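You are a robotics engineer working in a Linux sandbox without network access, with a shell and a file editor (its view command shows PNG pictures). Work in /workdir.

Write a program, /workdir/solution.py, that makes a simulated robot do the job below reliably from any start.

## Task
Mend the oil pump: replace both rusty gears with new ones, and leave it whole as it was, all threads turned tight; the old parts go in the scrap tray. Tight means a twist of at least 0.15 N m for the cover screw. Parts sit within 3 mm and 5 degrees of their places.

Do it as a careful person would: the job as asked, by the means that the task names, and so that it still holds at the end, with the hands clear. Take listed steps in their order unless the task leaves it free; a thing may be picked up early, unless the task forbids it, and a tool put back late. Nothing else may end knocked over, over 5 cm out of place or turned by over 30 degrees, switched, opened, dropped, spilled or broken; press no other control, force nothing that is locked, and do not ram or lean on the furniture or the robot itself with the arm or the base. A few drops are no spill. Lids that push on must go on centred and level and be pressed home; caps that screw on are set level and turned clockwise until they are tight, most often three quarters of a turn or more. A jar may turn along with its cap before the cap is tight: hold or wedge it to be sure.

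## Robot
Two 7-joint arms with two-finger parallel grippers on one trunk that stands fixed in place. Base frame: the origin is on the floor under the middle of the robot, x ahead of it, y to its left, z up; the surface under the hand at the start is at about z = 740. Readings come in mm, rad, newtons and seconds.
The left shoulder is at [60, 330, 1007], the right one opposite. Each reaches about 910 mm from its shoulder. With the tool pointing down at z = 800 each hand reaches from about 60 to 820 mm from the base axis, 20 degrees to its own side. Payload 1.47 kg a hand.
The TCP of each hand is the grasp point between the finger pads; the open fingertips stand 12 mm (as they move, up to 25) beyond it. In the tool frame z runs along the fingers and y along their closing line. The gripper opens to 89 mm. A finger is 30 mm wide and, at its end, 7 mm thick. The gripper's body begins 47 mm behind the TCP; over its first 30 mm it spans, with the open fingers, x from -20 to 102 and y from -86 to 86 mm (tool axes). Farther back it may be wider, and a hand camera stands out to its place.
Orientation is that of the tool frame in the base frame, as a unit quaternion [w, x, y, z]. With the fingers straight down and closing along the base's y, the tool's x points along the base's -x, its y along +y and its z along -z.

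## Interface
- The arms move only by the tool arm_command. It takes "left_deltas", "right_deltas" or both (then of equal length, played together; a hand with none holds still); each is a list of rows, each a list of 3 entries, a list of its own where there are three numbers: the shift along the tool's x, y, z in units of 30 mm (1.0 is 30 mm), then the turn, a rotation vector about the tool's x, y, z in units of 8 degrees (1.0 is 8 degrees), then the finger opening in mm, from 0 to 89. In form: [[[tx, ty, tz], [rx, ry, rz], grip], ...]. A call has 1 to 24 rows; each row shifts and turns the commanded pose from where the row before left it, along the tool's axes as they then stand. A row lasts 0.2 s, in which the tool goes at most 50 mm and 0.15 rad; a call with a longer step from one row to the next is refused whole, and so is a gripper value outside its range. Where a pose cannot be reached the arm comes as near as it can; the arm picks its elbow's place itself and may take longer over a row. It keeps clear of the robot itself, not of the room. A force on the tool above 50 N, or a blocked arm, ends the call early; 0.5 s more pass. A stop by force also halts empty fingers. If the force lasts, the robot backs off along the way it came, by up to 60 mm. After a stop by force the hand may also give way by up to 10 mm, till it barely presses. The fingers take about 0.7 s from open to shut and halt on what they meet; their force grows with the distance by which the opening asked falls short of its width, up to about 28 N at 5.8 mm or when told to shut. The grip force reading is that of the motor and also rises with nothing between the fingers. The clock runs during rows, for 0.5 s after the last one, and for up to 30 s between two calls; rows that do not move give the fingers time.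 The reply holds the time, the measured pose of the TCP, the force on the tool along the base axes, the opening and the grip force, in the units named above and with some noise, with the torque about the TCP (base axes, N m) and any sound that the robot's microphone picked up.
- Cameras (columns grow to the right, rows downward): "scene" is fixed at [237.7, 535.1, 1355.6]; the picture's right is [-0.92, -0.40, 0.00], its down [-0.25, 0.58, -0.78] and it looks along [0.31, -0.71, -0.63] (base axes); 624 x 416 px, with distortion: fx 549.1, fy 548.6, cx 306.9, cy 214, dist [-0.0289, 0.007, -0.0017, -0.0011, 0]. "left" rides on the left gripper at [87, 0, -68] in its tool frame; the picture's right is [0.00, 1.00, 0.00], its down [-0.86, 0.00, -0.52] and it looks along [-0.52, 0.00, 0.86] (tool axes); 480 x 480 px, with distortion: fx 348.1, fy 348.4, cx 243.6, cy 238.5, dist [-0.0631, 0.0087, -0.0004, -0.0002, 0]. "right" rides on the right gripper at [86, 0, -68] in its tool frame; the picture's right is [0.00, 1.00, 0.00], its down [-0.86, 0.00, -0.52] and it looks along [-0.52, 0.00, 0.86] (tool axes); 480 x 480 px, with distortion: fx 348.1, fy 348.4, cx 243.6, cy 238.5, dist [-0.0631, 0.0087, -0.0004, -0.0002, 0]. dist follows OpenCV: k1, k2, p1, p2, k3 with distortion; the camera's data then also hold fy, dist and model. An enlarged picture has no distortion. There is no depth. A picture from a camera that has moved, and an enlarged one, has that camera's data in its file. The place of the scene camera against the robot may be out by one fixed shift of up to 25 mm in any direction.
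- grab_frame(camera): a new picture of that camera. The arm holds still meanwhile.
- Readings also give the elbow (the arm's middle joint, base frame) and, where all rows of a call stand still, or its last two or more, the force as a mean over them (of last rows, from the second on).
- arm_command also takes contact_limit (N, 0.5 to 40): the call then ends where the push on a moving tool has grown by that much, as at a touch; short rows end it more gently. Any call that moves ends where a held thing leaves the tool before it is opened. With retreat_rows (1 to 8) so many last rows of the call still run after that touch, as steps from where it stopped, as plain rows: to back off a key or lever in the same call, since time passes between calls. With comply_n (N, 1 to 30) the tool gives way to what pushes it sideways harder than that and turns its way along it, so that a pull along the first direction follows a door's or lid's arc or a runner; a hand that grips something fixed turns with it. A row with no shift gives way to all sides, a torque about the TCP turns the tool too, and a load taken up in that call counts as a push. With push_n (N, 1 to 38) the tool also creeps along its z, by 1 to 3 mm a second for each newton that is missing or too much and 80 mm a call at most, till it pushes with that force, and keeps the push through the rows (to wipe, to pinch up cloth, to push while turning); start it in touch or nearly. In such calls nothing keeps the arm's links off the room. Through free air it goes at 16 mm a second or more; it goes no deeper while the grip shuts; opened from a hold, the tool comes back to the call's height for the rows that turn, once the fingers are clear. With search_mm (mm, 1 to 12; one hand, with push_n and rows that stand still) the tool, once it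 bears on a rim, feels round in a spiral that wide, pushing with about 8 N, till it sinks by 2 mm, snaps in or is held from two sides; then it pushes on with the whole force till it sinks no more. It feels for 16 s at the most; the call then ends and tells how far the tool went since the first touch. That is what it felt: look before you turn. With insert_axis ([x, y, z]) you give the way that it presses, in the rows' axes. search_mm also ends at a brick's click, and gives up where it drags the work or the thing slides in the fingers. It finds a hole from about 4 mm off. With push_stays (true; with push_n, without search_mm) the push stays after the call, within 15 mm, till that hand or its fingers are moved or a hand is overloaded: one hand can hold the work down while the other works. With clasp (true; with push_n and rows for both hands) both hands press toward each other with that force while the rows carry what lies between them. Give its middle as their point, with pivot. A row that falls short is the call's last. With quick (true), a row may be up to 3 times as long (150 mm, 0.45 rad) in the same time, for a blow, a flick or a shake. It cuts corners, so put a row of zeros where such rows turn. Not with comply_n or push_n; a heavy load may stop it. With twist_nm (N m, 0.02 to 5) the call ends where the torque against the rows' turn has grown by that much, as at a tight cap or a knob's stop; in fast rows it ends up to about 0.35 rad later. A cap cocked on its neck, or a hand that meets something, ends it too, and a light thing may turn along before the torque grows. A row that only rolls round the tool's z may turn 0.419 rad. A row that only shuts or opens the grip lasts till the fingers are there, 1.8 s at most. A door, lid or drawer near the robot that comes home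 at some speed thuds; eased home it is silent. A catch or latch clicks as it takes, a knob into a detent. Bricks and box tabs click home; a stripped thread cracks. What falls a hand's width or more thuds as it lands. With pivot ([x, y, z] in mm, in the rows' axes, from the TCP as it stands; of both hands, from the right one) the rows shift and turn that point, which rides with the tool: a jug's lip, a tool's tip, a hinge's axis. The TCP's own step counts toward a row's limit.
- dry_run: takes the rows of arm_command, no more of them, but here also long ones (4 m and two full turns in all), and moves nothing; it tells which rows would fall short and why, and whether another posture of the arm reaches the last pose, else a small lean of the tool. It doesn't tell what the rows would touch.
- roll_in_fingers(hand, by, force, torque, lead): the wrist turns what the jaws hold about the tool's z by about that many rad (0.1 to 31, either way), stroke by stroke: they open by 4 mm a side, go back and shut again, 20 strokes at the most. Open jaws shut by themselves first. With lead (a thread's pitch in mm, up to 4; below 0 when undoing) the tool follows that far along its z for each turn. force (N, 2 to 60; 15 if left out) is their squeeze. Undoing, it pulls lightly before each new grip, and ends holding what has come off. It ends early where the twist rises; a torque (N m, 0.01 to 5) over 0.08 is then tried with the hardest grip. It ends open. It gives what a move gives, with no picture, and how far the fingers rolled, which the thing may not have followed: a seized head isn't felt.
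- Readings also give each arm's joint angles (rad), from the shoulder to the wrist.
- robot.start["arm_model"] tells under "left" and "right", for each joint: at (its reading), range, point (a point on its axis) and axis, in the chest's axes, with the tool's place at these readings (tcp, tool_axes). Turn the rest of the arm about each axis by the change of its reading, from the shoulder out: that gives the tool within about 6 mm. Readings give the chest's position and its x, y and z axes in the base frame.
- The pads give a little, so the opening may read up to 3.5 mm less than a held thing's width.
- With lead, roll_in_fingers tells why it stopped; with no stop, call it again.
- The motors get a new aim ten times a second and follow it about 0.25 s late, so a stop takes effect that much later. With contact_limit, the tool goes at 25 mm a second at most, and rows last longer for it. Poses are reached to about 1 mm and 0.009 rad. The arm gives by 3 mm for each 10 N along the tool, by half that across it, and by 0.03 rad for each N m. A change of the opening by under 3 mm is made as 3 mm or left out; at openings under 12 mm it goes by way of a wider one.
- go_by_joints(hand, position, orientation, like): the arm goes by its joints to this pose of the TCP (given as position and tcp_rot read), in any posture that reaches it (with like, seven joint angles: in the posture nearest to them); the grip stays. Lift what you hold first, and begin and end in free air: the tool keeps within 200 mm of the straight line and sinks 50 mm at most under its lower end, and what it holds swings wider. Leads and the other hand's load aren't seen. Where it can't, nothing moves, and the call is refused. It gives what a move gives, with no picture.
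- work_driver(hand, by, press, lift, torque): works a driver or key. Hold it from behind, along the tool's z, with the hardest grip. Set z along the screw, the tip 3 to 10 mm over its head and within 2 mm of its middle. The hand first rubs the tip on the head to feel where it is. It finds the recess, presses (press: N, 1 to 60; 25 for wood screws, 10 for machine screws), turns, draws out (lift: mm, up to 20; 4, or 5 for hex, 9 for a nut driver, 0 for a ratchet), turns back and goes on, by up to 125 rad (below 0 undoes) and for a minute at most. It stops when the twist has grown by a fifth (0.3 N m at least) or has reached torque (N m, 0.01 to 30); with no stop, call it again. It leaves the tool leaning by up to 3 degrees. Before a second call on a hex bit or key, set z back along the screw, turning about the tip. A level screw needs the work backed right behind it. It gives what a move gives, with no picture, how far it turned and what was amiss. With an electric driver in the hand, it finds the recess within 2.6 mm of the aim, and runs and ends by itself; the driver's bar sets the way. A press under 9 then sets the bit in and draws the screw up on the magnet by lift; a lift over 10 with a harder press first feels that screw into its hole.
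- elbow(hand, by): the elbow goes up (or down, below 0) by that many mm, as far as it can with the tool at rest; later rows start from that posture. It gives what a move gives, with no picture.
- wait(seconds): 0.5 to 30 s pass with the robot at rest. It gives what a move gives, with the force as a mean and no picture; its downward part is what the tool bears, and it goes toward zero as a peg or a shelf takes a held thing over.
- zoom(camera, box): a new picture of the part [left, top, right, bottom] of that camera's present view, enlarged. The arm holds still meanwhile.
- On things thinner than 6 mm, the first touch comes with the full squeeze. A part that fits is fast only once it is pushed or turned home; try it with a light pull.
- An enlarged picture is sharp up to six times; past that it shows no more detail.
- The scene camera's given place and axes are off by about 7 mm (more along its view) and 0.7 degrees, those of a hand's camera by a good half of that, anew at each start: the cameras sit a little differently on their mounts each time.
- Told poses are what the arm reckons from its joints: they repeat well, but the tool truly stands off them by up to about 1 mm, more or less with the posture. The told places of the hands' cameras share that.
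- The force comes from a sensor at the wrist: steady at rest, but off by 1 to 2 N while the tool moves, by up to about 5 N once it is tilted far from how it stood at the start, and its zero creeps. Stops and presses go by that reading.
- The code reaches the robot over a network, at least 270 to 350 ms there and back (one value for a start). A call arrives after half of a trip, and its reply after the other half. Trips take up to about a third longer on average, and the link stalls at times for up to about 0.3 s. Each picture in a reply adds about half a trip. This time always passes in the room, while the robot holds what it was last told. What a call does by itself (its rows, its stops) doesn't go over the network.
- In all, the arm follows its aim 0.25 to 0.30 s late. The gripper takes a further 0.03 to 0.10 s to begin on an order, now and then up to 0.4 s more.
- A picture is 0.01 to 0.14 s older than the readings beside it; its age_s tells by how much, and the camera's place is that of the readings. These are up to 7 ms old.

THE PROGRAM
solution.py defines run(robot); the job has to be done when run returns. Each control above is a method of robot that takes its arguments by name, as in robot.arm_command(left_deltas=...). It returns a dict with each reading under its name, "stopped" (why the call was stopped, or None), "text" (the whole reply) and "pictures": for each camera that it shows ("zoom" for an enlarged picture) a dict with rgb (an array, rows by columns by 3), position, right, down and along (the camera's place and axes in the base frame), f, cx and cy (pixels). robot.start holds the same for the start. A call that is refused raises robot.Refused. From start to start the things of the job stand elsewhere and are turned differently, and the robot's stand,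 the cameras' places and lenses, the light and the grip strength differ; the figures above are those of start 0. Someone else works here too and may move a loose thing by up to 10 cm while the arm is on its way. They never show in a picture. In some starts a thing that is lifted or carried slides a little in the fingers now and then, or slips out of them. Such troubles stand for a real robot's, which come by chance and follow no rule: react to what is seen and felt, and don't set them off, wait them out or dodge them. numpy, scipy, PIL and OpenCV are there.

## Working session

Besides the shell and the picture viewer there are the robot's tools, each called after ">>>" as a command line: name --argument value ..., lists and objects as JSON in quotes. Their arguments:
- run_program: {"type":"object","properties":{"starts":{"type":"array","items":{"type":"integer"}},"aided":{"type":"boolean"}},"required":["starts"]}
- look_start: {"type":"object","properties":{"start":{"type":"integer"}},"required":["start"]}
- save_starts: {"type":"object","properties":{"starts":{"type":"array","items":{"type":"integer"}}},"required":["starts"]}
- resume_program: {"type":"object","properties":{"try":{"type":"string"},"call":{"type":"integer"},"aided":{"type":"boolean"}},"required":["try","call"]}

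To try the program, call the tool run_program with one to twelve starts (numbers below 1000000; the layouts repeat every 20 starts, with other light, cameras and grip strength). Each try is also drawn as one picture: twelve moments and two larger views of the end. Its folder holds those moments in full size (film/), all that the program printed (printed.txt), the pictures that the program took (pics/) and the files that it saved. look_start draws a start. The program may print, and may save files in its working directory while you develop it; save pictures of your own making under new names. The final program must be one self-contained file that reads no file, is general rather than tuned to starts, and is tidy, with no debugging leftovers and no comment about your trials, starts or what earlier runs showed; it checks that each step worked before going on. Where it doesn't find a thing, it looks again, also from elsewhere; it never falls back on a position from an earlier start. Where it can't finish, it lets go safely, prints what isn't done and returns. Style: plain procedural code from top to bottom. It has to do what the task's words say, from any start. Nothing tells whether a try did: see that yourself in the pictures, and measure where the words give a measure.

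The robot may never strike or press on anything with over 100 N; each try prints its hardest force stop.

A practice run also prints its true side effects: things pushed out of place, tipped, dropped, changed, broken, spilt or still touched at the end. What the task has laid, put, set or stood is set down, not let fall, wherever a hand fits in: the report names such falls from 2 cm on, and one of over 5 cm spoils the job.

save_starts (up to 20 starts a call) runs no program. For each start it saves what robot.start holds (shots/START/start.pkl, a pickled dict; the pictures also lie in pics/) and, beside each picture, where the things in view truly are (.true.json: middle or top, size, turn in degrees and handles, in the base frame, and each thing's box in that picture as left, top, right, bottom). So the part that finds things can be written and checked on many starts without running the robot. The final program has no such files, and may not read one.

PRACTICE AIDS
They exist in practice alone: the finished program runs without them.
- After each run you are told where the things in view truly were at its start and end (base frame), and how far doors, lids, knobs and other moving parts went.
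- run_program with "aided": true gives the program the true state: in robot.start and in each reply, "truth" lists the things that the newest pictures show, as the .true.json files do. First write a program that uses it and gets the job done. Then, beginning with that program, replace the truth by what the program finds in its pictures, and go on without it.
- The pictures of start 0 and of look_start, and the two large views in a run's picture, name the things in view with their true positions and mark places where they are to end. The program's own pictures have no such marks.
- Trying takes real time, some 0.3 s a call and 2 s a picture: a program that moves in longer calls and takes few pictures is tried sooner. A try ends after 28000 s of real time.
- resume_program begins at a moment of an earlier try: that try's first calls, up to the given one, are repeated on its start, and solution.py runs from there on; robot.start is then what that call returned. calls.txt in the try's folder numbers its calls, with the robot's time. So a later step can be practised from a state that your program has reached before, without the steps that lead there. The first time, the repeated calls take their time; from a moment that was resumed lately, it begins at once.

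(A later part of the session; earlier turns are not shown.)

View /workdir/v/a.png

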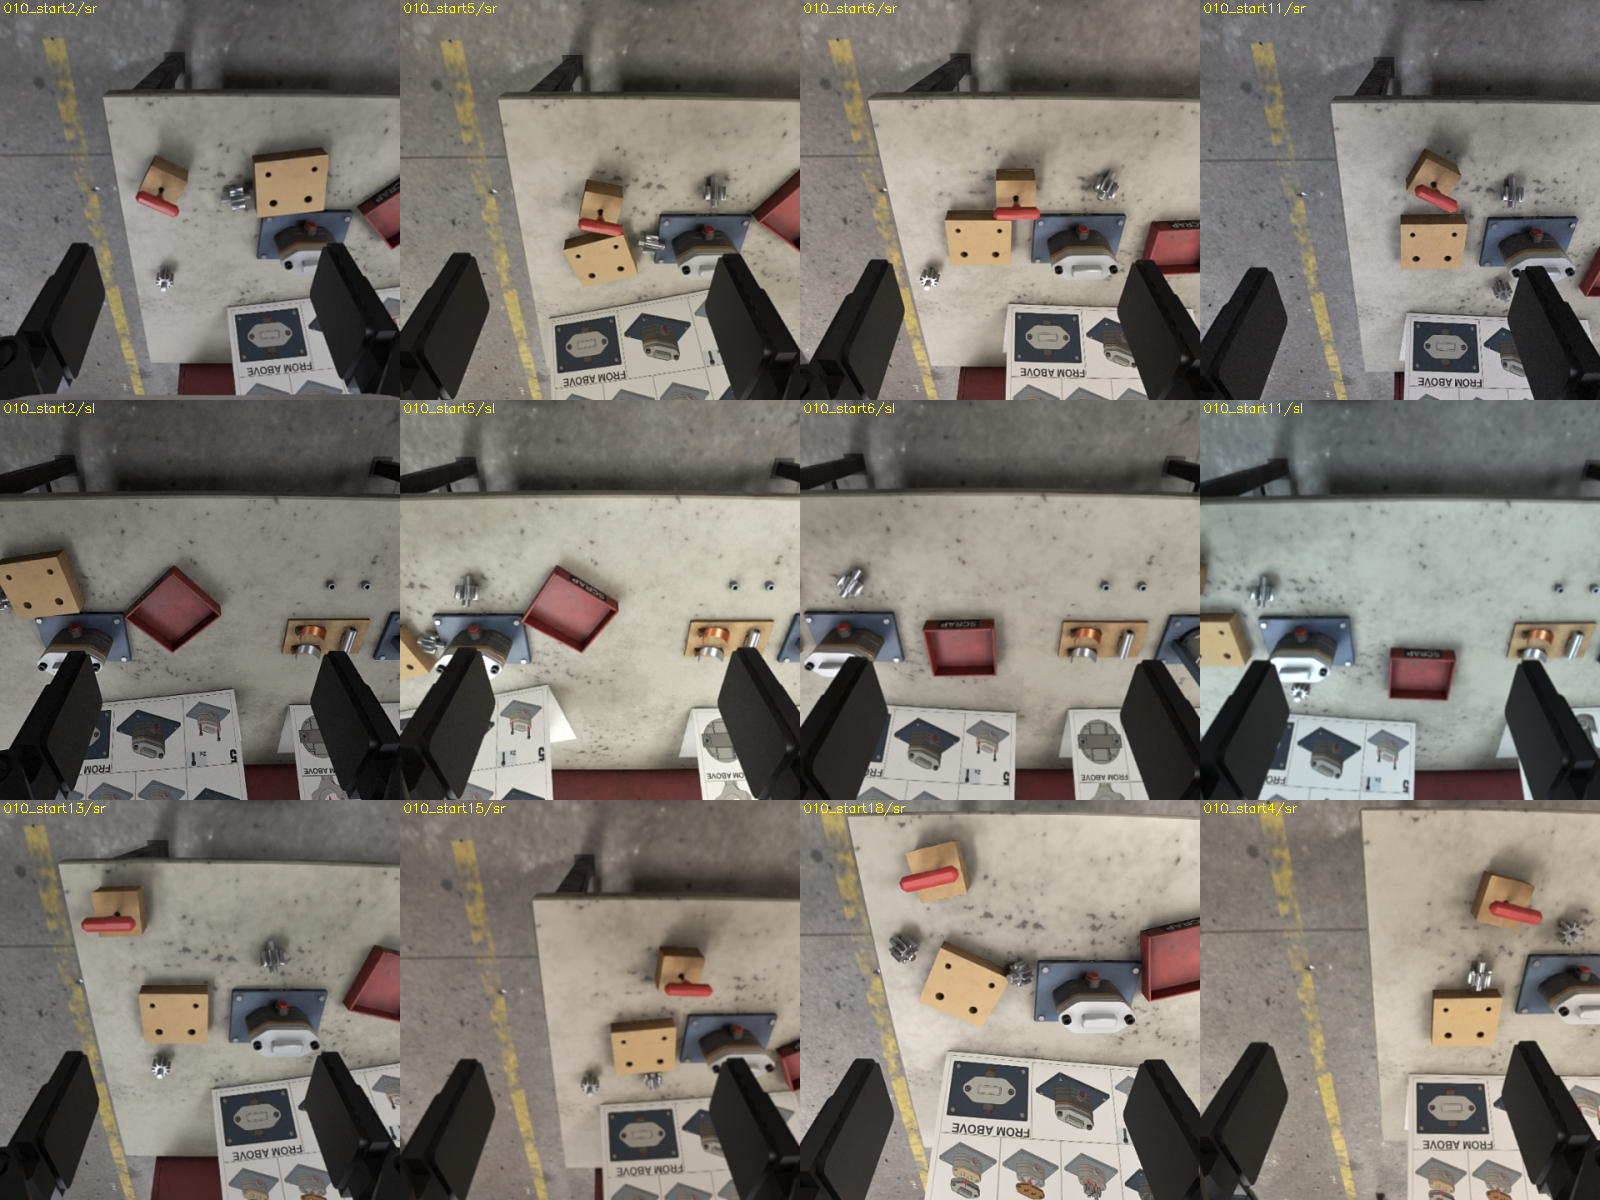

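View /workdir/v/b.png

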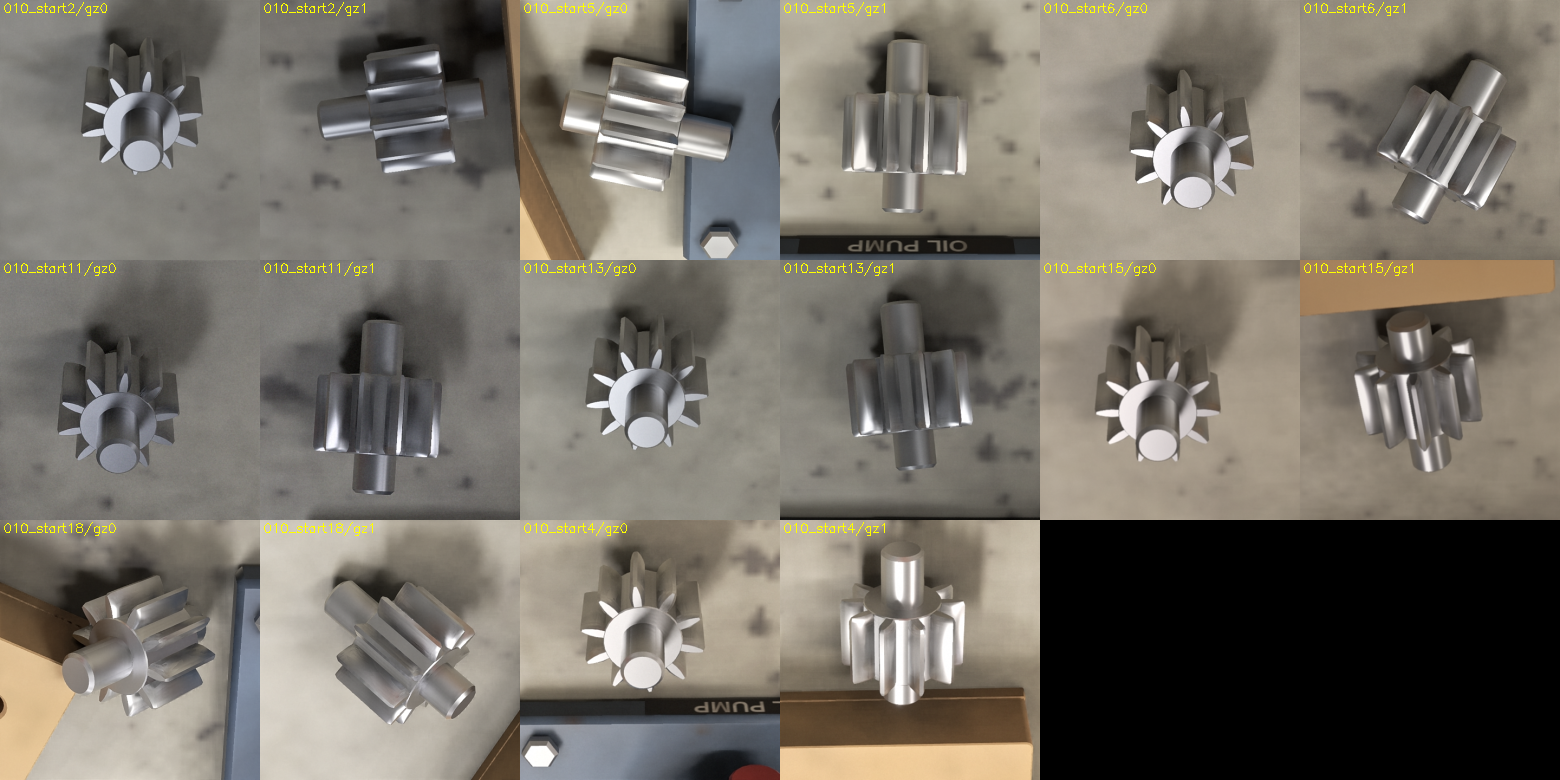

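```bash
cd /workdir && ls && ls dev runs shots/0 shots/0/pics && cat dev/lib0.py
```

```text
dev
pics
runs
shots
solution.py
start0
v
dev:
e1.py
e10.py
e11.py
e12.py
e2.py
e3.py
e4.py
e5.py
e6.py
e7.py
e8.py
e9.py
lib0.py
mont.py

runs:
002_start0
003_start0
004_start0
005_start0
006_start0
007_start0
008_start0
009_start0
010_start11
010_start13
010_start15
010_start18
010_start2
010_start4
010_start5
010_start6
011_start0
011_start1
011_start2
012_start0
013_start0

shots/0:
pics
start.pkl

shots/0/pics:
000_left.json
000_left.png
000_left.true.json
000_right.json
000_right.png
000_right.true.json
000_scene.json
000_scene.png
000_scene.true.json
import numpy as np, cv2, pickle, json, time
from scipy.spatial.transform import Rotation as Rot

S = {}
def quat2R(q): return Rot.from_quat([q[1], q[2], q[3], q[0]]).as_matrix()
def R2quat(R):
    q = Rot.from_matrix(R).as_quat(); return [float(q[3]), float(q[0]), float(q[1]), float(q[2])]
def Rz(d): return Rot.from_euler('z', d, degrees=True).as_matrix()
def Ry(d): return Rot.from_euler('y', d, degrees=True).as_matrix()
def Rx(d): return Rot.from_euler('x', d, degrees=True).as_matrix()
DOWN = np.diag([-1., 1, -1])
def down(yaw=0, pitch=0): return Rz(yaw) @ Ry(pitch) @ DOWN
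def init(robot):
    S['robot'] = robot; S['r'] = robot.start; S['n'] = 0
    S['grip'] = {h: (0 if robot.start[h + '_gripper_force'] > 10 else min(89, max(0, robot.start[h + '_width']))) for h in ('left', 'right')}
    S['cmd'] = {h: pose(h) for h in ('left', 'right')}
    for h in ('left', 'right'):
        R = pose(h)[1]; y = np.degrees(np.arctan2(-R[0, 1], R[1, 1])); S['yaw' + h] = fit_yaw(h, pose(h)[0], y)
def pose(h='right'):
    r = S['r']; return np.array(r[h + '_position'], float), quat2R(r[h + '_tcp_rot'])
def call(name, **k):
    r = getattr(S['robot'], name)(**k)
    if 'right_position' in r: S['r'] = r
    return r
def rows_to(p0, R0, p1, R1, g, step=40, astep=0.13):
    rv = Rot.from_matrix(R0.T @ R1).as_rotvec()
    if np.linalg.norm(p1 - p0) < 0.01 and np.linalg.norm(rv[:2]) < 1e-5: astep = 0.4; rv[:2] = 0; p1 = p0
    n = max(1, int(np.ceil(max(np.linalg.norm(p1 - p0) / step, np.linalg.norm(rv) / astep))))
    rows = []; R = R0
    for i in range(n):
        rows.append([[float(x) for x in R.T @ (p1 - p0) / n / 30], [float(x) for x in np.degrees(rv) / n / 8], float(g)])
        R = R @ Rot.from_rotvec(rv / n).as_matrix()
    return rows
def play(rows, h='right', **k):
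    for i in range(0, len(rows), 24):
        p, R = S['cmd'][h]; path = [(p, R)]
        for t, w, g in rows[i:i + 24]:
            p = p + R @ np.array(t) * 30; R = R @ Rot.from_rotvec(np.array(w) * 8, degrees=True).as_matrix(); path.append((p, R))
        r = call('arm_command', **{h + '_deltas': rows[i:i + 24]}, **k)
        S['grip'][h] = g
        pm, Rm = pose(h)
        F = Rm.T @ np.array(r[h + '_ft_force']); rest = pm - Rm @ (F * [0.15, 0.15, 0.3])
        if r['stopped'] and 'row\'s line' in r['stopped']:
            n = int(r['stopped'].split('row ')[1].split()[0]); (pa, Ra), (pb, Rb) = path[n - 1], path[n]
            d = path[-1][0] - path[0][0]
            if np.linalg.norm(d) > 0.1 and np.allclose(Ra, Rb, atol=1e-4): p = pa + d * ((pm - pa) @ d) / (d @ d); R = Ra
            else: p, R = pm, Rm
        elif r['stopped']: p, R = pm, Rm
        elif 'push_n' in k or 'comply_n' in k: p = rest
        elif np.linalg.norm(F) < 1.5:
            e = pm - p; p = p + e * (1 if np.linalg.norm(e) > 1.3 else 0.25)
            e = Rot.from_matrix(R.T @ Rm).as_rotvec(); R = R @ Rot.from_rotvec(e * (1 if np.linalg.norm(e) > 0.02 else 0.2)).as_matrix()
        S['cmd'][h] = p, R
        if r['stopped']: break
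    return r
def move(p, R=None, g=None, h='right', step=40, **k):
    p0, R0 = S['cmd'][h]
    if R is None: R = R0
    return play(rows_to(p0, R0, np.array(p, float), R, S['grip'][h] if g is None else g, step), h, **k)
def turn_rows(deg, g, dz=0, amax=23):
    n = int(np.ceil(abs(deg) / amax))
    return [[[0, 0, dz / n / 30], [0, 0, deg / n / 8], float(g)] for _ in range(n)]
def zrow(dz, g): return [[[0, 0, dz / 30], [0, 0, 0], float(g)]]
def grip(g, h='right'):
    S['grip'][h] = g
    return call('arm_command', **{h + '_deltas': [[[0, 0, 0], [0, 0, 0], float(g)]]})
def st(tag='', h='right'):
    r = S['r']; p, R = pose(h)
    print(tag, 't', r['time_s'], 'p', r[h + '_position'], 'rv', np.round(Rot.from_matrix(R @ DOWN.T).as_rotvec(degrees=True), 1).tolist(), 'F', r[h + '_ft_force'], 'T', r[h + '_wrist_torque'], 'w', r[h + '_width'], 'gf', r[h + '_gripper_force'], 'stop', (r['stopped'] or '')[:90])
def truth(name, r=None):
    return [t for t in (r or S['robot'].start)['truth'] if t['name'] == name and 'centre' in t]
def project(c, P):
    d = np.atleast_2d(P) - c['position']
    x = d @ c['right'] / (d @ c['along']); y = d @ c['down'] / (d @ c['along'])
    if 'dist' in c:
        k1, k2, p1, p2, k3 = c['dist']; r2 = x * x + y * y; f = 1 + k1 * r2 + k2 * r2 * r2
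        x, y = x * f + 2 * p1 * x * y + p2 * (r2 + 2 * x * x), y * f + p1 * (r2 + 2 * y * y) + 2 * p2 * x * y
    return np.stack([c['cx'] + c['f'] * x, c['cy'] + c.get('fy', c['f']) * y], -1)
def save(tag, pic, r, h='right'):
    d = dict(pic); d['tcp'] = pose(h); d['truth'] = r.get('truth')
    pickle.dump(d, open(tag + '.pkl', 'wb'))
    cv2.imwrite(tag + '.png', pic['rgb'][..., ::-1])
def shot(tag, cam='right'):
    r = call('grab_frame', camera=cam); save(tag, r['pictures'][cam], r); return r['pictures'][cam]
def zoom(tag, box, cam='right'):
    r = call('zoom', camera=cam, box=[int(b) for b in box]); save(tag, r['pictures']['zoom'], r); return r['pictures']['zoom']
def zoom_at(tag, pic, P, half, cam='right'):
    u, v = project(pic, P)[0]
    u = min(max(u, half), 480 - half); v = min(max(v, half), 480 - half)
    return zoom(tag, [u - half, v - half, u + half, v + half], cam)
def look_pose(P, dist, R):
    cam = np.array([86.5, 0, -68]); al = np.array([-0.517, 0, 0.856])
    return np.array(P) - R @ (cam + al * dist)
def fine(p, R=None, h='right', n=3, tol=0.15, **k):
    for i in range(n):
        r = move(p, R, h=h, **k)
        if np.linalg.norm(pose(h)[0] - p) < tol: break
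    return r
def note(r):
    print('   >>', ' | '.join(l for l in r['text'].split('\n') if not l.startswith(('left', 'right_', 'chest', 'time_s', 'right joints'))))
def tr(names=('cover screw',)):
    r = call('grab_frame', camera='right')
    print('   truth', [(t['name'], t['centre'], t['yaw'], t['tilt']) for t in r['truth'] if t['name'] in names and 'centre' in t])
    return r
SH = {'left': np.array([60., 330, 1007]), 'right': np.array([60., -330, 1007])}
def azim(h, p): return np.degrees(np.arctan2(p[1] - SH[h][1], p[0] - SH[h][0]))
def fit_yaw(h, p, yaw, period=360, near=None):
    az = azim(h, p); s = 1 if h == 'left' else -1
    c = [yaw + k * period for k in range(-720 // period, 720 // period + 1) if -10 < s * (yaw + k * period - az) < 350]
    near = S.get('yaw' + h, 0) if near is None else near
    return min(c, key=lambda y: abs(y - near))
def goto(h, p, yaw, g=None, pitch=0, **k):
    p0, R0 = S['cmd'][h]; y0 = S.get('yaw' + h, 0); p = np.array(p, float)
    g = S['grip'][h] if g is None else g
    rows = []
    n = int(abs(yaw - y0) // 100) + 1
    tilt0 = Rot.from_matrix(down(y0).T @ R0).as_rotvec(); tilt1 = Rot.from_matrix(down(yaw).T @ down(yaw, pitch)).as_rotvec()
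    pa, Ra = p0, R0
    for i in range(1, n + 1):
        pb = p0 + (p - p0) * i / n; Rb = down(y0 + (yaw - y0) * i / n) @ Rot.from_rotvec(tilt0 + (tilt1 - tilt0) * i / n).as_matrix()
        rows += rows_to(pa, Ra, pb, Rb, g, 45, 0.145); pa, Ra = pb, Rb
    S['yaw' + h] = yaw
    return play(rows, h, **k)
def hshot(h, tag, P=None, half=60):
    r = call('grab_frame', camera=h); pic = r['pictures'][h]; save(tag, pic, r, h)
    if P is not None:
        u, v = project(pic, P)[0]; u = min(max(u, half), 480 - half); v = min(max(v, half), 480 - half)
        r2 = call('zoom', camera=h, box=[int(x) for x in (u - half, v - half, u + half, v + half)]); save(tag + 'z', r2['pictures']['zoom'], r2, h)
    print('   truth', tag, [(t['name'][-5:], t['centre'], t['yaw'], t['tilt']) for t in r.get('truth', []) if t['name'] in S.get('watch', ()) and 'centre' in t])
    return r
```

```bash
cd /workdir && cat dev/e10.py dev/e11.py dev/e12.py
```

```text
def undo(h, P, tipz):
    az = azim(h, P)
    y0 = fit_yaw(h, P, 0, 60, near=(az - 290 if h == 'right' else az + 50))
    goto(h, [P[0], P[1], 840 + tipz], S['yaw' + h]); goto(h, [P[0], P[1], 840 + tipz], y0)
    goto(h, [P[0], P[1], 829 + tipz], y0)
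    hshot(h, 'over%d' % P[1], [P[0], P[1], 826], 40)
    r = move([P[0], P[1], 816 + tipz], h=h, contact_limit=5, step=2); st('seat', h)
    r = play(turn_rows(-0.1, 0) * 3, h, push_n=6, search_mm=2) if pose(h)[0][2] > 823.5 + tipz else None
    if r: st('search', h); note(r)
    z = pose(h)[0][2]; print('depth', 826 + tipz - z)
    rise = 0
    for i in range(11):
        dz = min(8, rise + 0.833) - rise; rise += dz
        play(zrow(-0.6, 0) + turn_rows(-240, 0, amax=24) + zrow(-8, 0) + zrow(0, 0) + turn_rows(240, 0, amax=24) + zrow(8.6 - dz, 0), h); st('stroke', h)
        if i in (2, 10): hshot(h, 'u%d_%d' % (P[1], i))
    play(zrow(-12, 0), h)
def run(robot):
    init(robot); t0 = time.time()
    S['watch'] = ('cover screw', 'hex key')
    C = np.array(truth('pump cover')[0]['centre']); h = 'left' if C[1] > 0 else 'right'; o = 'left' if h == 'right' else 'right'
    move([250, 380 * (1 if o == 'left' else -1), 1100], h=o)
    k = truth('hex key')[0]; K = np.array(k['centre']); ky = fit_yaw(h, K, k['yaw'], 180)
    goto(h, [K[0], K[1], 900], ky, g=40); hshot(h, 'k0', K, 100)
    goto(h, [K[0], K[1], 815], ky, contact_limit=4); grip(0, h); st('key', h)
    goto(h, [K[0], K[1], 910], ky); hshot(h, 'k1', [K[0], K[1], 841], 40)
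    for s in (-1, 1):
        undo(h, [C[0], C[1] + 44 * s], 69); print('real', time.time() - t0)
    goto(h, pose(h)[0], ky); goto(h, [K[0], K[1], 910], ky); goto(h, [K[0], K[1], 853], ky); st('', h)
    goto(h, [K[0], K[1], 812], ky, contact_limit=4); st('key in', h); grip(40, h); goto(h, [K[0], K[1], 900], ky); hshot(h, 'k2')
    print('real', time.time() - t0)
def weigh(h, tag):
    r = call('wait', seconds=0.5); st(tag, h)
def run(robot):
    init(robot); t0 = time.time(); h = 'right'
    S['watch'] = ('cover screw', 'pump cover', 'wear plate', 'rusty gear')
    C = np.array([500., -70])
    for yaw in (0, -90, -180):
        goto(h, look_pose([500, -70, 810], 220, down(yaw)), yaw, g=89); hshot(h, 'p%d' % yaw, [500, -70, 800], 120)
    goto(h, [500, -70, 880], -90, g=70); hshot(h, 'c0')
    goto(h, [500, -70, 826], -90, contact_limit=4); grip(0, h); st('cover', h)
    goto(h, [500, -70, 875], -90, step=5) if 0 else goto(h, [500, -70, 875], -90, contact_limit=10); weigh(h, 'up'); hshot(h, 'c1', [500, -70, 860], 120)
    goto(h, [370, 20, 875], -90); goto(h, [370, 20, 790], -90); hshot(h, 'c2')
    goto(h, [370, 20, 758], -90, contact_limit=5); st('down', h); grip(70, h); goto(h, [370, 20, 860], -90); hshot(h, 'c3', [370, 20, 756], 120)
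    goto(h, look_pose([500, -70, 800], 200, down(0)), 0); hshot(h, 'w0', [500, -70, 800], 120)
    goto(h, [500, -70, 880], -90); goto(h, [500, -70, 819.5], -90, contact_limit=4); grip(0, h); st('plate', h)
    goto(h, [500, -70, 860], -90, contact_limit=10); weigh(h, 'up'); hshot(h, 'w1', [500, -70, 835], 120)
    goto(h, [370, 150, 860], -90); goto(h, [370, 150, 780], -90)
    goto(h, [370, 150, 758], -90, contact_limit=4); st('down', h); grip(70, h); goto(h, [370, 150, 860], -90); hshot(h, 'w2', [370, 150, 746], 120)
    for yaw in (0, -90):
        goto(h, look_pose([500, -70, 796], 190, down(yaw)), yaw, g=40); r = hshot(h, 'h%d' % yaw, [500, -70, 796], 80)
    print([t for t in r['truth'] if 'gear' in t['name']])
    print('real', time.time() - t0)
def run(robot):
    init(robot); t0 = time.time(); h = 'right'
    S['watch'] = ('rusty gear',)
    goto(h, [500, -55, 850], -90, g=24); goto(h, [500, -55, 822.5], -90, contact_limit=4); grip(0, h); st('gear', h)
    goto(h, [500, -55, 865], -90, contact_limit=10); st('up', h); hshot(h, 'g1', [500, -55, 838], 60)
    for dx, dy, a in ((0, 0, 0), (1, 0, 0), (2, 0, 0), (0, 1.5, 0), (0, 0, 7), (0, 0, 12), (0, 0, 18)):
        goto(h, [500 + dx, -55 + dy, 848], -90 + a)
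        goto(h, [500 + dx, -55 + dy, 820], -90 + a, contact_limit=4); st('try %s %s %s' % (dx, dy, a), h)
        goto(h, [500 + dx, -55 + dy, 848], -90 + a)
    hshot(h, 'g2')
    goto(h, [500, -55, 870], -90); goto(h, look_pose([500, -70, 796], 190, down(0)) + [0, 0, 0], 0); hshot(h, 'g3', [500, -70, 790], 80)
    goto(h, [500, -55, 870], -90); goto(h, [500, -55, 848], -90); goto(h, [500, -55, 820], -90, contact_limit=4); st('in', h); grip(22, h)
    S['watch'] = ('cover screw', 'pump cover', 'wear plate', 'rusty gear')
    goto(h, [500, -55, 880], -90, g=22); goto(h, [371, 150, 880], -90, g=66); goto(h, [371, 150, 780], -90); goto(h, [371, 150, 763.4], -90, contact_limit=4); grip(0, h); st('plate', h)
    goto(h, [371, 150, 860], -90); goto(h, [500, -70, 860], -90)
    for dx, dy, a in ((2, 0, 0), (0, 1.2, 0), (0, 0, 3), (0, 0, 0)):
        goto(h, [500 + dx, -70 + dy, 840], -90 + a)
        goto(h, [500 + dx, -70 + dy, 816], -90 + a, contact_limit=4); st('ptry %s %s %s' % (dx, dy, a), h)
        if dx or dy or a: goto(h, [500 + dx, -70 + dy, 840], -90 + a)
    grip(66, h); goto(h, [500, -70, 880], -90); hshot(h, 'w3')
    goto(h, [370, 20, 880], -90); goto(h, [370, 20, 790], -90); goto(h, [370, 20, 764.5], -90, contact_limit=4); grip(0, h); st('cover', h)
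    goto(h, [370, 20, 875], -90); goto(h, [500, -70, 875], -90)
    for dx, dy, a in ((2, 0, 0), (0, 1.2, 0), (0, 0, 0)):
        goto(h, [500 + dx, -70 + dy, 846], -90 + a)
        goto(h, [500 + dx, -70 + dy, 822], -90 + a, contact_limit=5); st('ctry %s %s %s' % (dx, dy, a), h); hshot(h, 'c4_%d' % dx)
        if dx or dy or a: goto(h, [500 + dx, -70 + dy, 846], -90 + a)
    grip(66, h); goto(h, [500, -70, 900], -90); hshot(h, 'c5')
    print('real', time.time() - t0)
```

```bash
cd /workdir && cat shots/0/pics/000_right.true.json | head -c 5000; echo; cat shots/0/pics/000_right.json; ls runs/010_start2 runs/012_start0 runs/013_start0; cat runs/013_start0/printed.txt
```

```text
{"time_s": 0.0, "things": [{"name": "new gear", "centre": [491.0, 53.0, 757.0], "size": [36.0, 34.0, 49.0], "yaw": 1.0, "tilt": 90, "foot_top_z": [735.0, 779.0], "box": [387, 213, 425, 238]}, {"name": "new gear", "centre": [620.0, -143.0, 757.0], "size": [36.0, 34.0, 49.0], "yaw": -28.0, "tilt": 90, "foot_top_z": [733.0, 781.0], "box": [246, 284, 277, 310]}, {"name": "wear plate", "centre": [500.0, -70.0, 799.0], "size": [110.0, 54.0, 6.0], "yaw": -90.0, "tilt": 0, "foot_top_z": [796.0, 802.0], "box": [279, 227, 366, 247]}, {"name": "pump cover", "centre": [500.0, -70.0, 817.0], "size": [110.0, 54.0, 30.0], "yaw": -90.0, "tilt": 0, "foot_top_z": [802.0, 832.0], "box": [280, 230, 370, 273]}, {"name": "cover screw", "centre": [500.0, -26.0, 806.0], "size": [13.0, 13.0, 40.0], "yaw": -90.0, "tilt": 0, "foot_top_z": [786.0, 826.0], "box": [356, 251, 368, 263]}, {"name": "cover screw", "centre": [500.0, -114.0, 806.0], "size": [13.0, 13.0, 40.0], "yaw": -90.0, "tilt": 0, "foot_top_z": [786.0, 826.0], "box": [284, 251, 296, 263]}, {"name": "scrap tray", "top": [500.0, 144.0, 744.0], "size": [108.0,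 98.0], "yaw": -95.0}, {"name": "hex key", "centre": [363.0, -157.0, 788.0], "size": [64.0, 16.0, 84.0], "yaw": -116.0, "tilt": 0, "foot_top_z": [746.0, 830.0], "box": [229, 124, 288, 163]}, {"name": "key block", "centre": [363.0, -156.0, 760.0], "size": [60.0, 60.0, 40.0], "yaw": -116.0, "tilt": 0, "foot_top_z": [740.0, 780.0], "box": [223, 91, 294, 168]}, {"name": "gear block", "centre": [490.0, -245.0, 755.0], "size": [110.0, 100.0, 30.0], "yaw": -90.0, "tilt": 0, "foot_top_z": [740.0, 770.0], "box": [142, 184, 231, 259]}, {"name": "scrap tray", "centre": [500.0, 144.0, 755.0], "size": [120.0, 110.0, 30.0], "yaw": -95.0, "tilt": 0, "foot_top_z": [740.0, 770.0], "box": [409, 187, 495, 272]}, {"name": "copper bearing shell", "centre": [478.0, 340.0, 760.0], "size": [18.0, 45.0, 22.0], "yaw": 180.0, "tilt": 0, "foot_top_z": [749.0, 772.0]}, {"name": "rod flange nut", "centre": [390.0, 360.0, 746.0], "size": [13.0, 15.0, 12.0], "yaw": -73.0, "tilt": 0, "foot_top_z": [740.0, 752.0]}, {"name": "silver bearing shell", "centre": [522.0, 340.0, 760.0], "size": [18.0, 45.0, 22.0], "yaw": 180.0, "tilt": 0, "foot_top_z": [749.0, 772.0]}]}
{"position": [267.8, -168.7, 1164.7], "right": [-0.0011, 1.0, 0.0007], "down": [0.8549, 0.0005, 0.5188], "along": [0.5188, 0.0012, -0.8549], "f": 348.1, "cx": 243.6, "cy": 238.5, "fy": 348.4, "dist": [-0.0631, 0.0087, -0.0004, -0.0002, 0], "model": "radial", "age_s": 0.021}runs/010_start2:
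calls.txt
card.pkl
card.png
film
film.png
g0.pkl
g0.png
g1.pkl
g1.png
gz0.pkl
gz0.png
gz1.pkl
gz1.png
pics
printed.txt
sl.pkl
sl.png
solution.py
sr.pkl
sr.png

runs/012_start0:
c0.pkl
c0.png
c1.pkl
c1.png
c1z.pkl
c1z.png
c2.pkl
c2.png
c3.pkl
c3.png
c3z.pkl
c3z.png
calls.txt
film
film.png
h-90.pkl
h-90.png
h-90z.pkl
h-90z.png
h0.pkl
h0.png
h0z.pkl
h0z.png
p-180.pkl
p-180.png
p-180z.pkl
p-180z.png
p-90.pkl
p-90.png
p-90z.pkl
p-90z.png
p0.pkl
p0.png
p0z.pkl
p0z.png
pics
printed.txt
solution.py
w0.pkl
w0.png
w0z.pkl
w0z.png
w1.pkl
w1.png
w1z.pkl
w1z.png
w2.pkl
w2.png
w2z.pkl
w2z.png

runs/013_start0:
c4_0.pkl
c4_0.png
c4_2.pkl
c4_2.png
c5.pkl
c5.png
calls.txt
film
film.png
g1.pkl
g1.png
g1z.pkl
g1z.png
g2.pkl
g2.png
g3.pkl
g3.png
g3z.pkl
g3z.png
pics
printed.txt
solution.py
w3.pkl
w3.png
gear t 246.6 p [499.9, -55.5, 823.0] rv [0.1, -0.1, -89.7] F [-0.8, 0.5, 0.8] T [-0.04, -0.16, 0.0] w 12.2 gf 28.0 stop 
up t 249.2 p [499.9, -55.1, 865.3] rv [0.1, -0.1, -89.7] F [-0.8, 0.4, -1.3] T [-0.06, -0.14, -0.01] w 12.2 gf 28.5 stop 
   truth g1 [(' gear', [500.0, -55.0, 830.0], -90.0, 0), (' gear', [500.0, -85.0, 788.0], -72.0, 0)]
try 0 0 0 t 253.4 p [500.3, -55.1, 822.6] rv [0.0, -0.1, -89.7] F [-1.0, 0.1, 0.4] T [-0.02, -0.14, 0.0] w 12.2 gf 28.1 stop stopped in row 1 (right hand): the force on the tool changed by as much as was asked; the 
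try 1 0 0 t 257.4 p [500.5, -54.8, 831.9] rv [0.1, -0.1, -89.7] F [-1.0, 0.3, -1.0] T [-0.03, -0.15, 0.0] w 12.2 gf 27.7 stop stopped in row 1 (right hand): the force on the tool changed by as much as was asked; the 
try 2 0 0 t 260.9 p [501.8, -55.5, 844.5] rv [-0.0, -0.1, -90.2] F [-1.3, 0.2, 0.0] T [-0.03, -0.14, -0.01] w 12.2 gf 27.5 stop stopped in row 1 (right hand): the force on the tool changed by as much as was asked; the 
try 0 1.5 0 t 264.5 p [499.7, -53.3, 844.6] rv [0.1, -0.1, -90.2] F [-1.3, 0.4, 0.5] T [0.04, -0.11, 0.01] w 12.2 gf 28.1 stop stopped in row 1 (right hand): the force on the tool changed by as much as was asked; the 
try 0 0 7 t 268.9 p [500.5, -54.9, 822.5] rv [-0.1, 0.0, -82.8] F [-0.8, 0.4, 0.5] T [-0.01, -0.15, 0.0] w 12.2 gf 27.8 stop stopped in row 1 (right hand): the force on the tool changed by as much as was asked; the 
try 0 0 12 t 273.5 p [500.2, -54.7, 822.5] rv [-0.1, 0.0, -77.8] F [-1.0, 0.0, 0.4] T [-0.01, -0.13, -0.01] w 12.2 gf 28.2 stop stopped in row 1 (right hand): the force on the tool changed by as much as was asked; the 
try 0 0 18 t 278.0 p [500.4, -54.9, 822.2] rv [-0.1, 0.0, -72.0] F [-1.2, 0.1, 0.4] T [-0.06, -0.13, 0.0] w 12.2 gf 28.2 stop stopped in row 1 (right hand): the force on the tool changed by as much as was asked; the 
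   truth g2 [(' gear', [500.0, -55.0, 813.0], -73.0, 0), (' gear', [500.0, -85.0, 788.0], -86.0, 0)]
   truth g3 [(' gear', [488.0, -71.0, 856.0], -1.0, 0), (' gear', [500.0, -85.0, 788.0], -86.0, 0)]
in t 290.7 p [500.2, -55.2, 843.3] rv [-0.0, 0.5, -90.1] F [-1.0, 0.3, -1.2] T [-0.03, -0.16, 0.0] w 12.2 gf 28.3 stop stopped in row 1 (right hand): the force on the tool changed by as much as was asked; the 
plate t 299.8 p [369.2, 154.5, 770.2] rv [0.9, 0.6, -89.7] F [-3.5, 1.5, 9.8] T [0.09, -0.12, 0.03] w 0.0 gf 15.4 stop 
ptry 2 0 0 t 305.7 p [503.0, -70.2, 842.1] rv [0.5, -0.0, -90.0] F [-0.8, 0.8, 1.2] T [-0.03, -0.17, -0.01] w 0.0 gf 15.4 stop stopped in row 1 (right hand): the force on the tool changed by as much as was asked; the 
ptry 0 1.2 0 t 309.2 p [501.3, -69.8, 842.5] rv [0.3, -0.0, -90.2] F [-0.3, -0.3, 1.4] T [-0.03, -0.15, -0.01] w 0.0 gf 15.2 stop stopped in row 1 (right hand): the force on the tool changed by as much as was asked; the 
ptry 0 0 3 t 312.6 p [500.1, -68.9, 842.5] rv [0.1, 0.1, -86.9] F [-0.8, 0.7, 1.3] T [0.0, -0.14, -0.01] w 0.0 gf 15.1 stop stopped in row 1 (right hand): the force on the tool changed by as much as was asked; the 
ptry 0 0 0 t 316.1 p [501.3, -69.7, 842.0] rv [0.3, 0.3, -90.2] F [-0.9, 0.0, 1.2] T [-0.03, -0.17, -0.01] w 0.0 gf 15.1 stop stopped in row 1 (right hand): the force on the tool changed by as much as was asked; the 
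   truth w3 [('cover', [370.0, 20.0, 755.0], -90.0, 0), ('screw', [370.0, -25.0, 760.0], 30.0, 0), (' gear', [499.0, -53.0, 803.0], -95.0, 25), (' gear', [500.0, -85.0, 787.0], -85.0, 0)]
cover t 326.0 p [370.0, 19.7, 764.4] rv [-0.0, -0.3, -90.1] F [-1.2, -0.1, 0.3] T [0.0, -0.2, 0.0] w 54.0 gf 28.1 stop 
ctry 2 0 0 t 331.6 p [503.1, -70.3, 848.7] rv [0.4, 0.3, -90.0] F [-1.2, 0.3, -2.5] T [-0.04, -0.19, -0.01] w 54.0 gf 27.7 stop stopped in row 1 (right hand): the force on the tool changed by as much as was asked; the 
   truth c4_2 [('cover', [503.0, -71.0, 840.0], -90.0, 7), ('screw', [503.0, -26.0, 834.0], 30.0, 7), ('screw', [502.0, -115.0, 823.0], 30.0, 7), (' gear', [499.0, -53.0, 803.0], -95.0, 26), (' gear', [500.0, -85.0, 788.0], -85.0, 0)]
ctry 0 1.2 0 t 335.6 p [500.4, -68.4, 848.3] rv [-0.3, 0.3, -89.8] F [-1.0, 0.6, -1.6] T [-0.01, -0.1, 0.01] w 54.0 gf 27.7 stop stopped in row 1 (right hand): the force on the tool changed by as much as was asked; the 
   truth c4_0 [('cover', [501.0, -70.0, 840.0], -90.0, 7), ('screw', [500.0, -25.0, 834.0], 30.0, 7), ('screw', [500.0, -113.0, 823.0], 30.0, 7), (' gear', [499.0, -53.0, 803.0], -95.0, 26), (' gear', [500.0, -85.0, 788.0], -84.0, 0)]
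ctry 0 0 0 t 339.4 p [499.4, -69.5, 848.2] rv [0.3, 0.0, -89.8] F [-1.0, 0.3, -1.3] T [-0.06, -0.12, 0.0] w 54.0 gf 28.1 stop stopped in row 1 (right hand): the force on the tool changed by as much as was asked; the 
   truth c4_0 [('cover', [500.0, -71.0, 839.0], -90.0, 8), ('screw', [499.0, -26.0, 834.0], 30.0, 8), ('screw', [499.0, -114.0, 822.0], 31.0, 8), (' gear', [499.0, -53.0, 803.0], -94.0, 26), (' gear', [500.0, -85.0, 788.0], -84.0, 0)]
   truth c5 [('cover', [501.0, -73.0, 834.0], -91.0, 20), ('screw', [501.0, -28.0, 837.0], 30.0, 20), ('screw', [500.0, -113.0, 815.0], 30.0, 31), (' gear', [499.0, -53.0, 803.0], -94.0, 26), (' gear', [500.0, -85.0, 788.0], -84.0, 0)]
real 231.53481149673462
```

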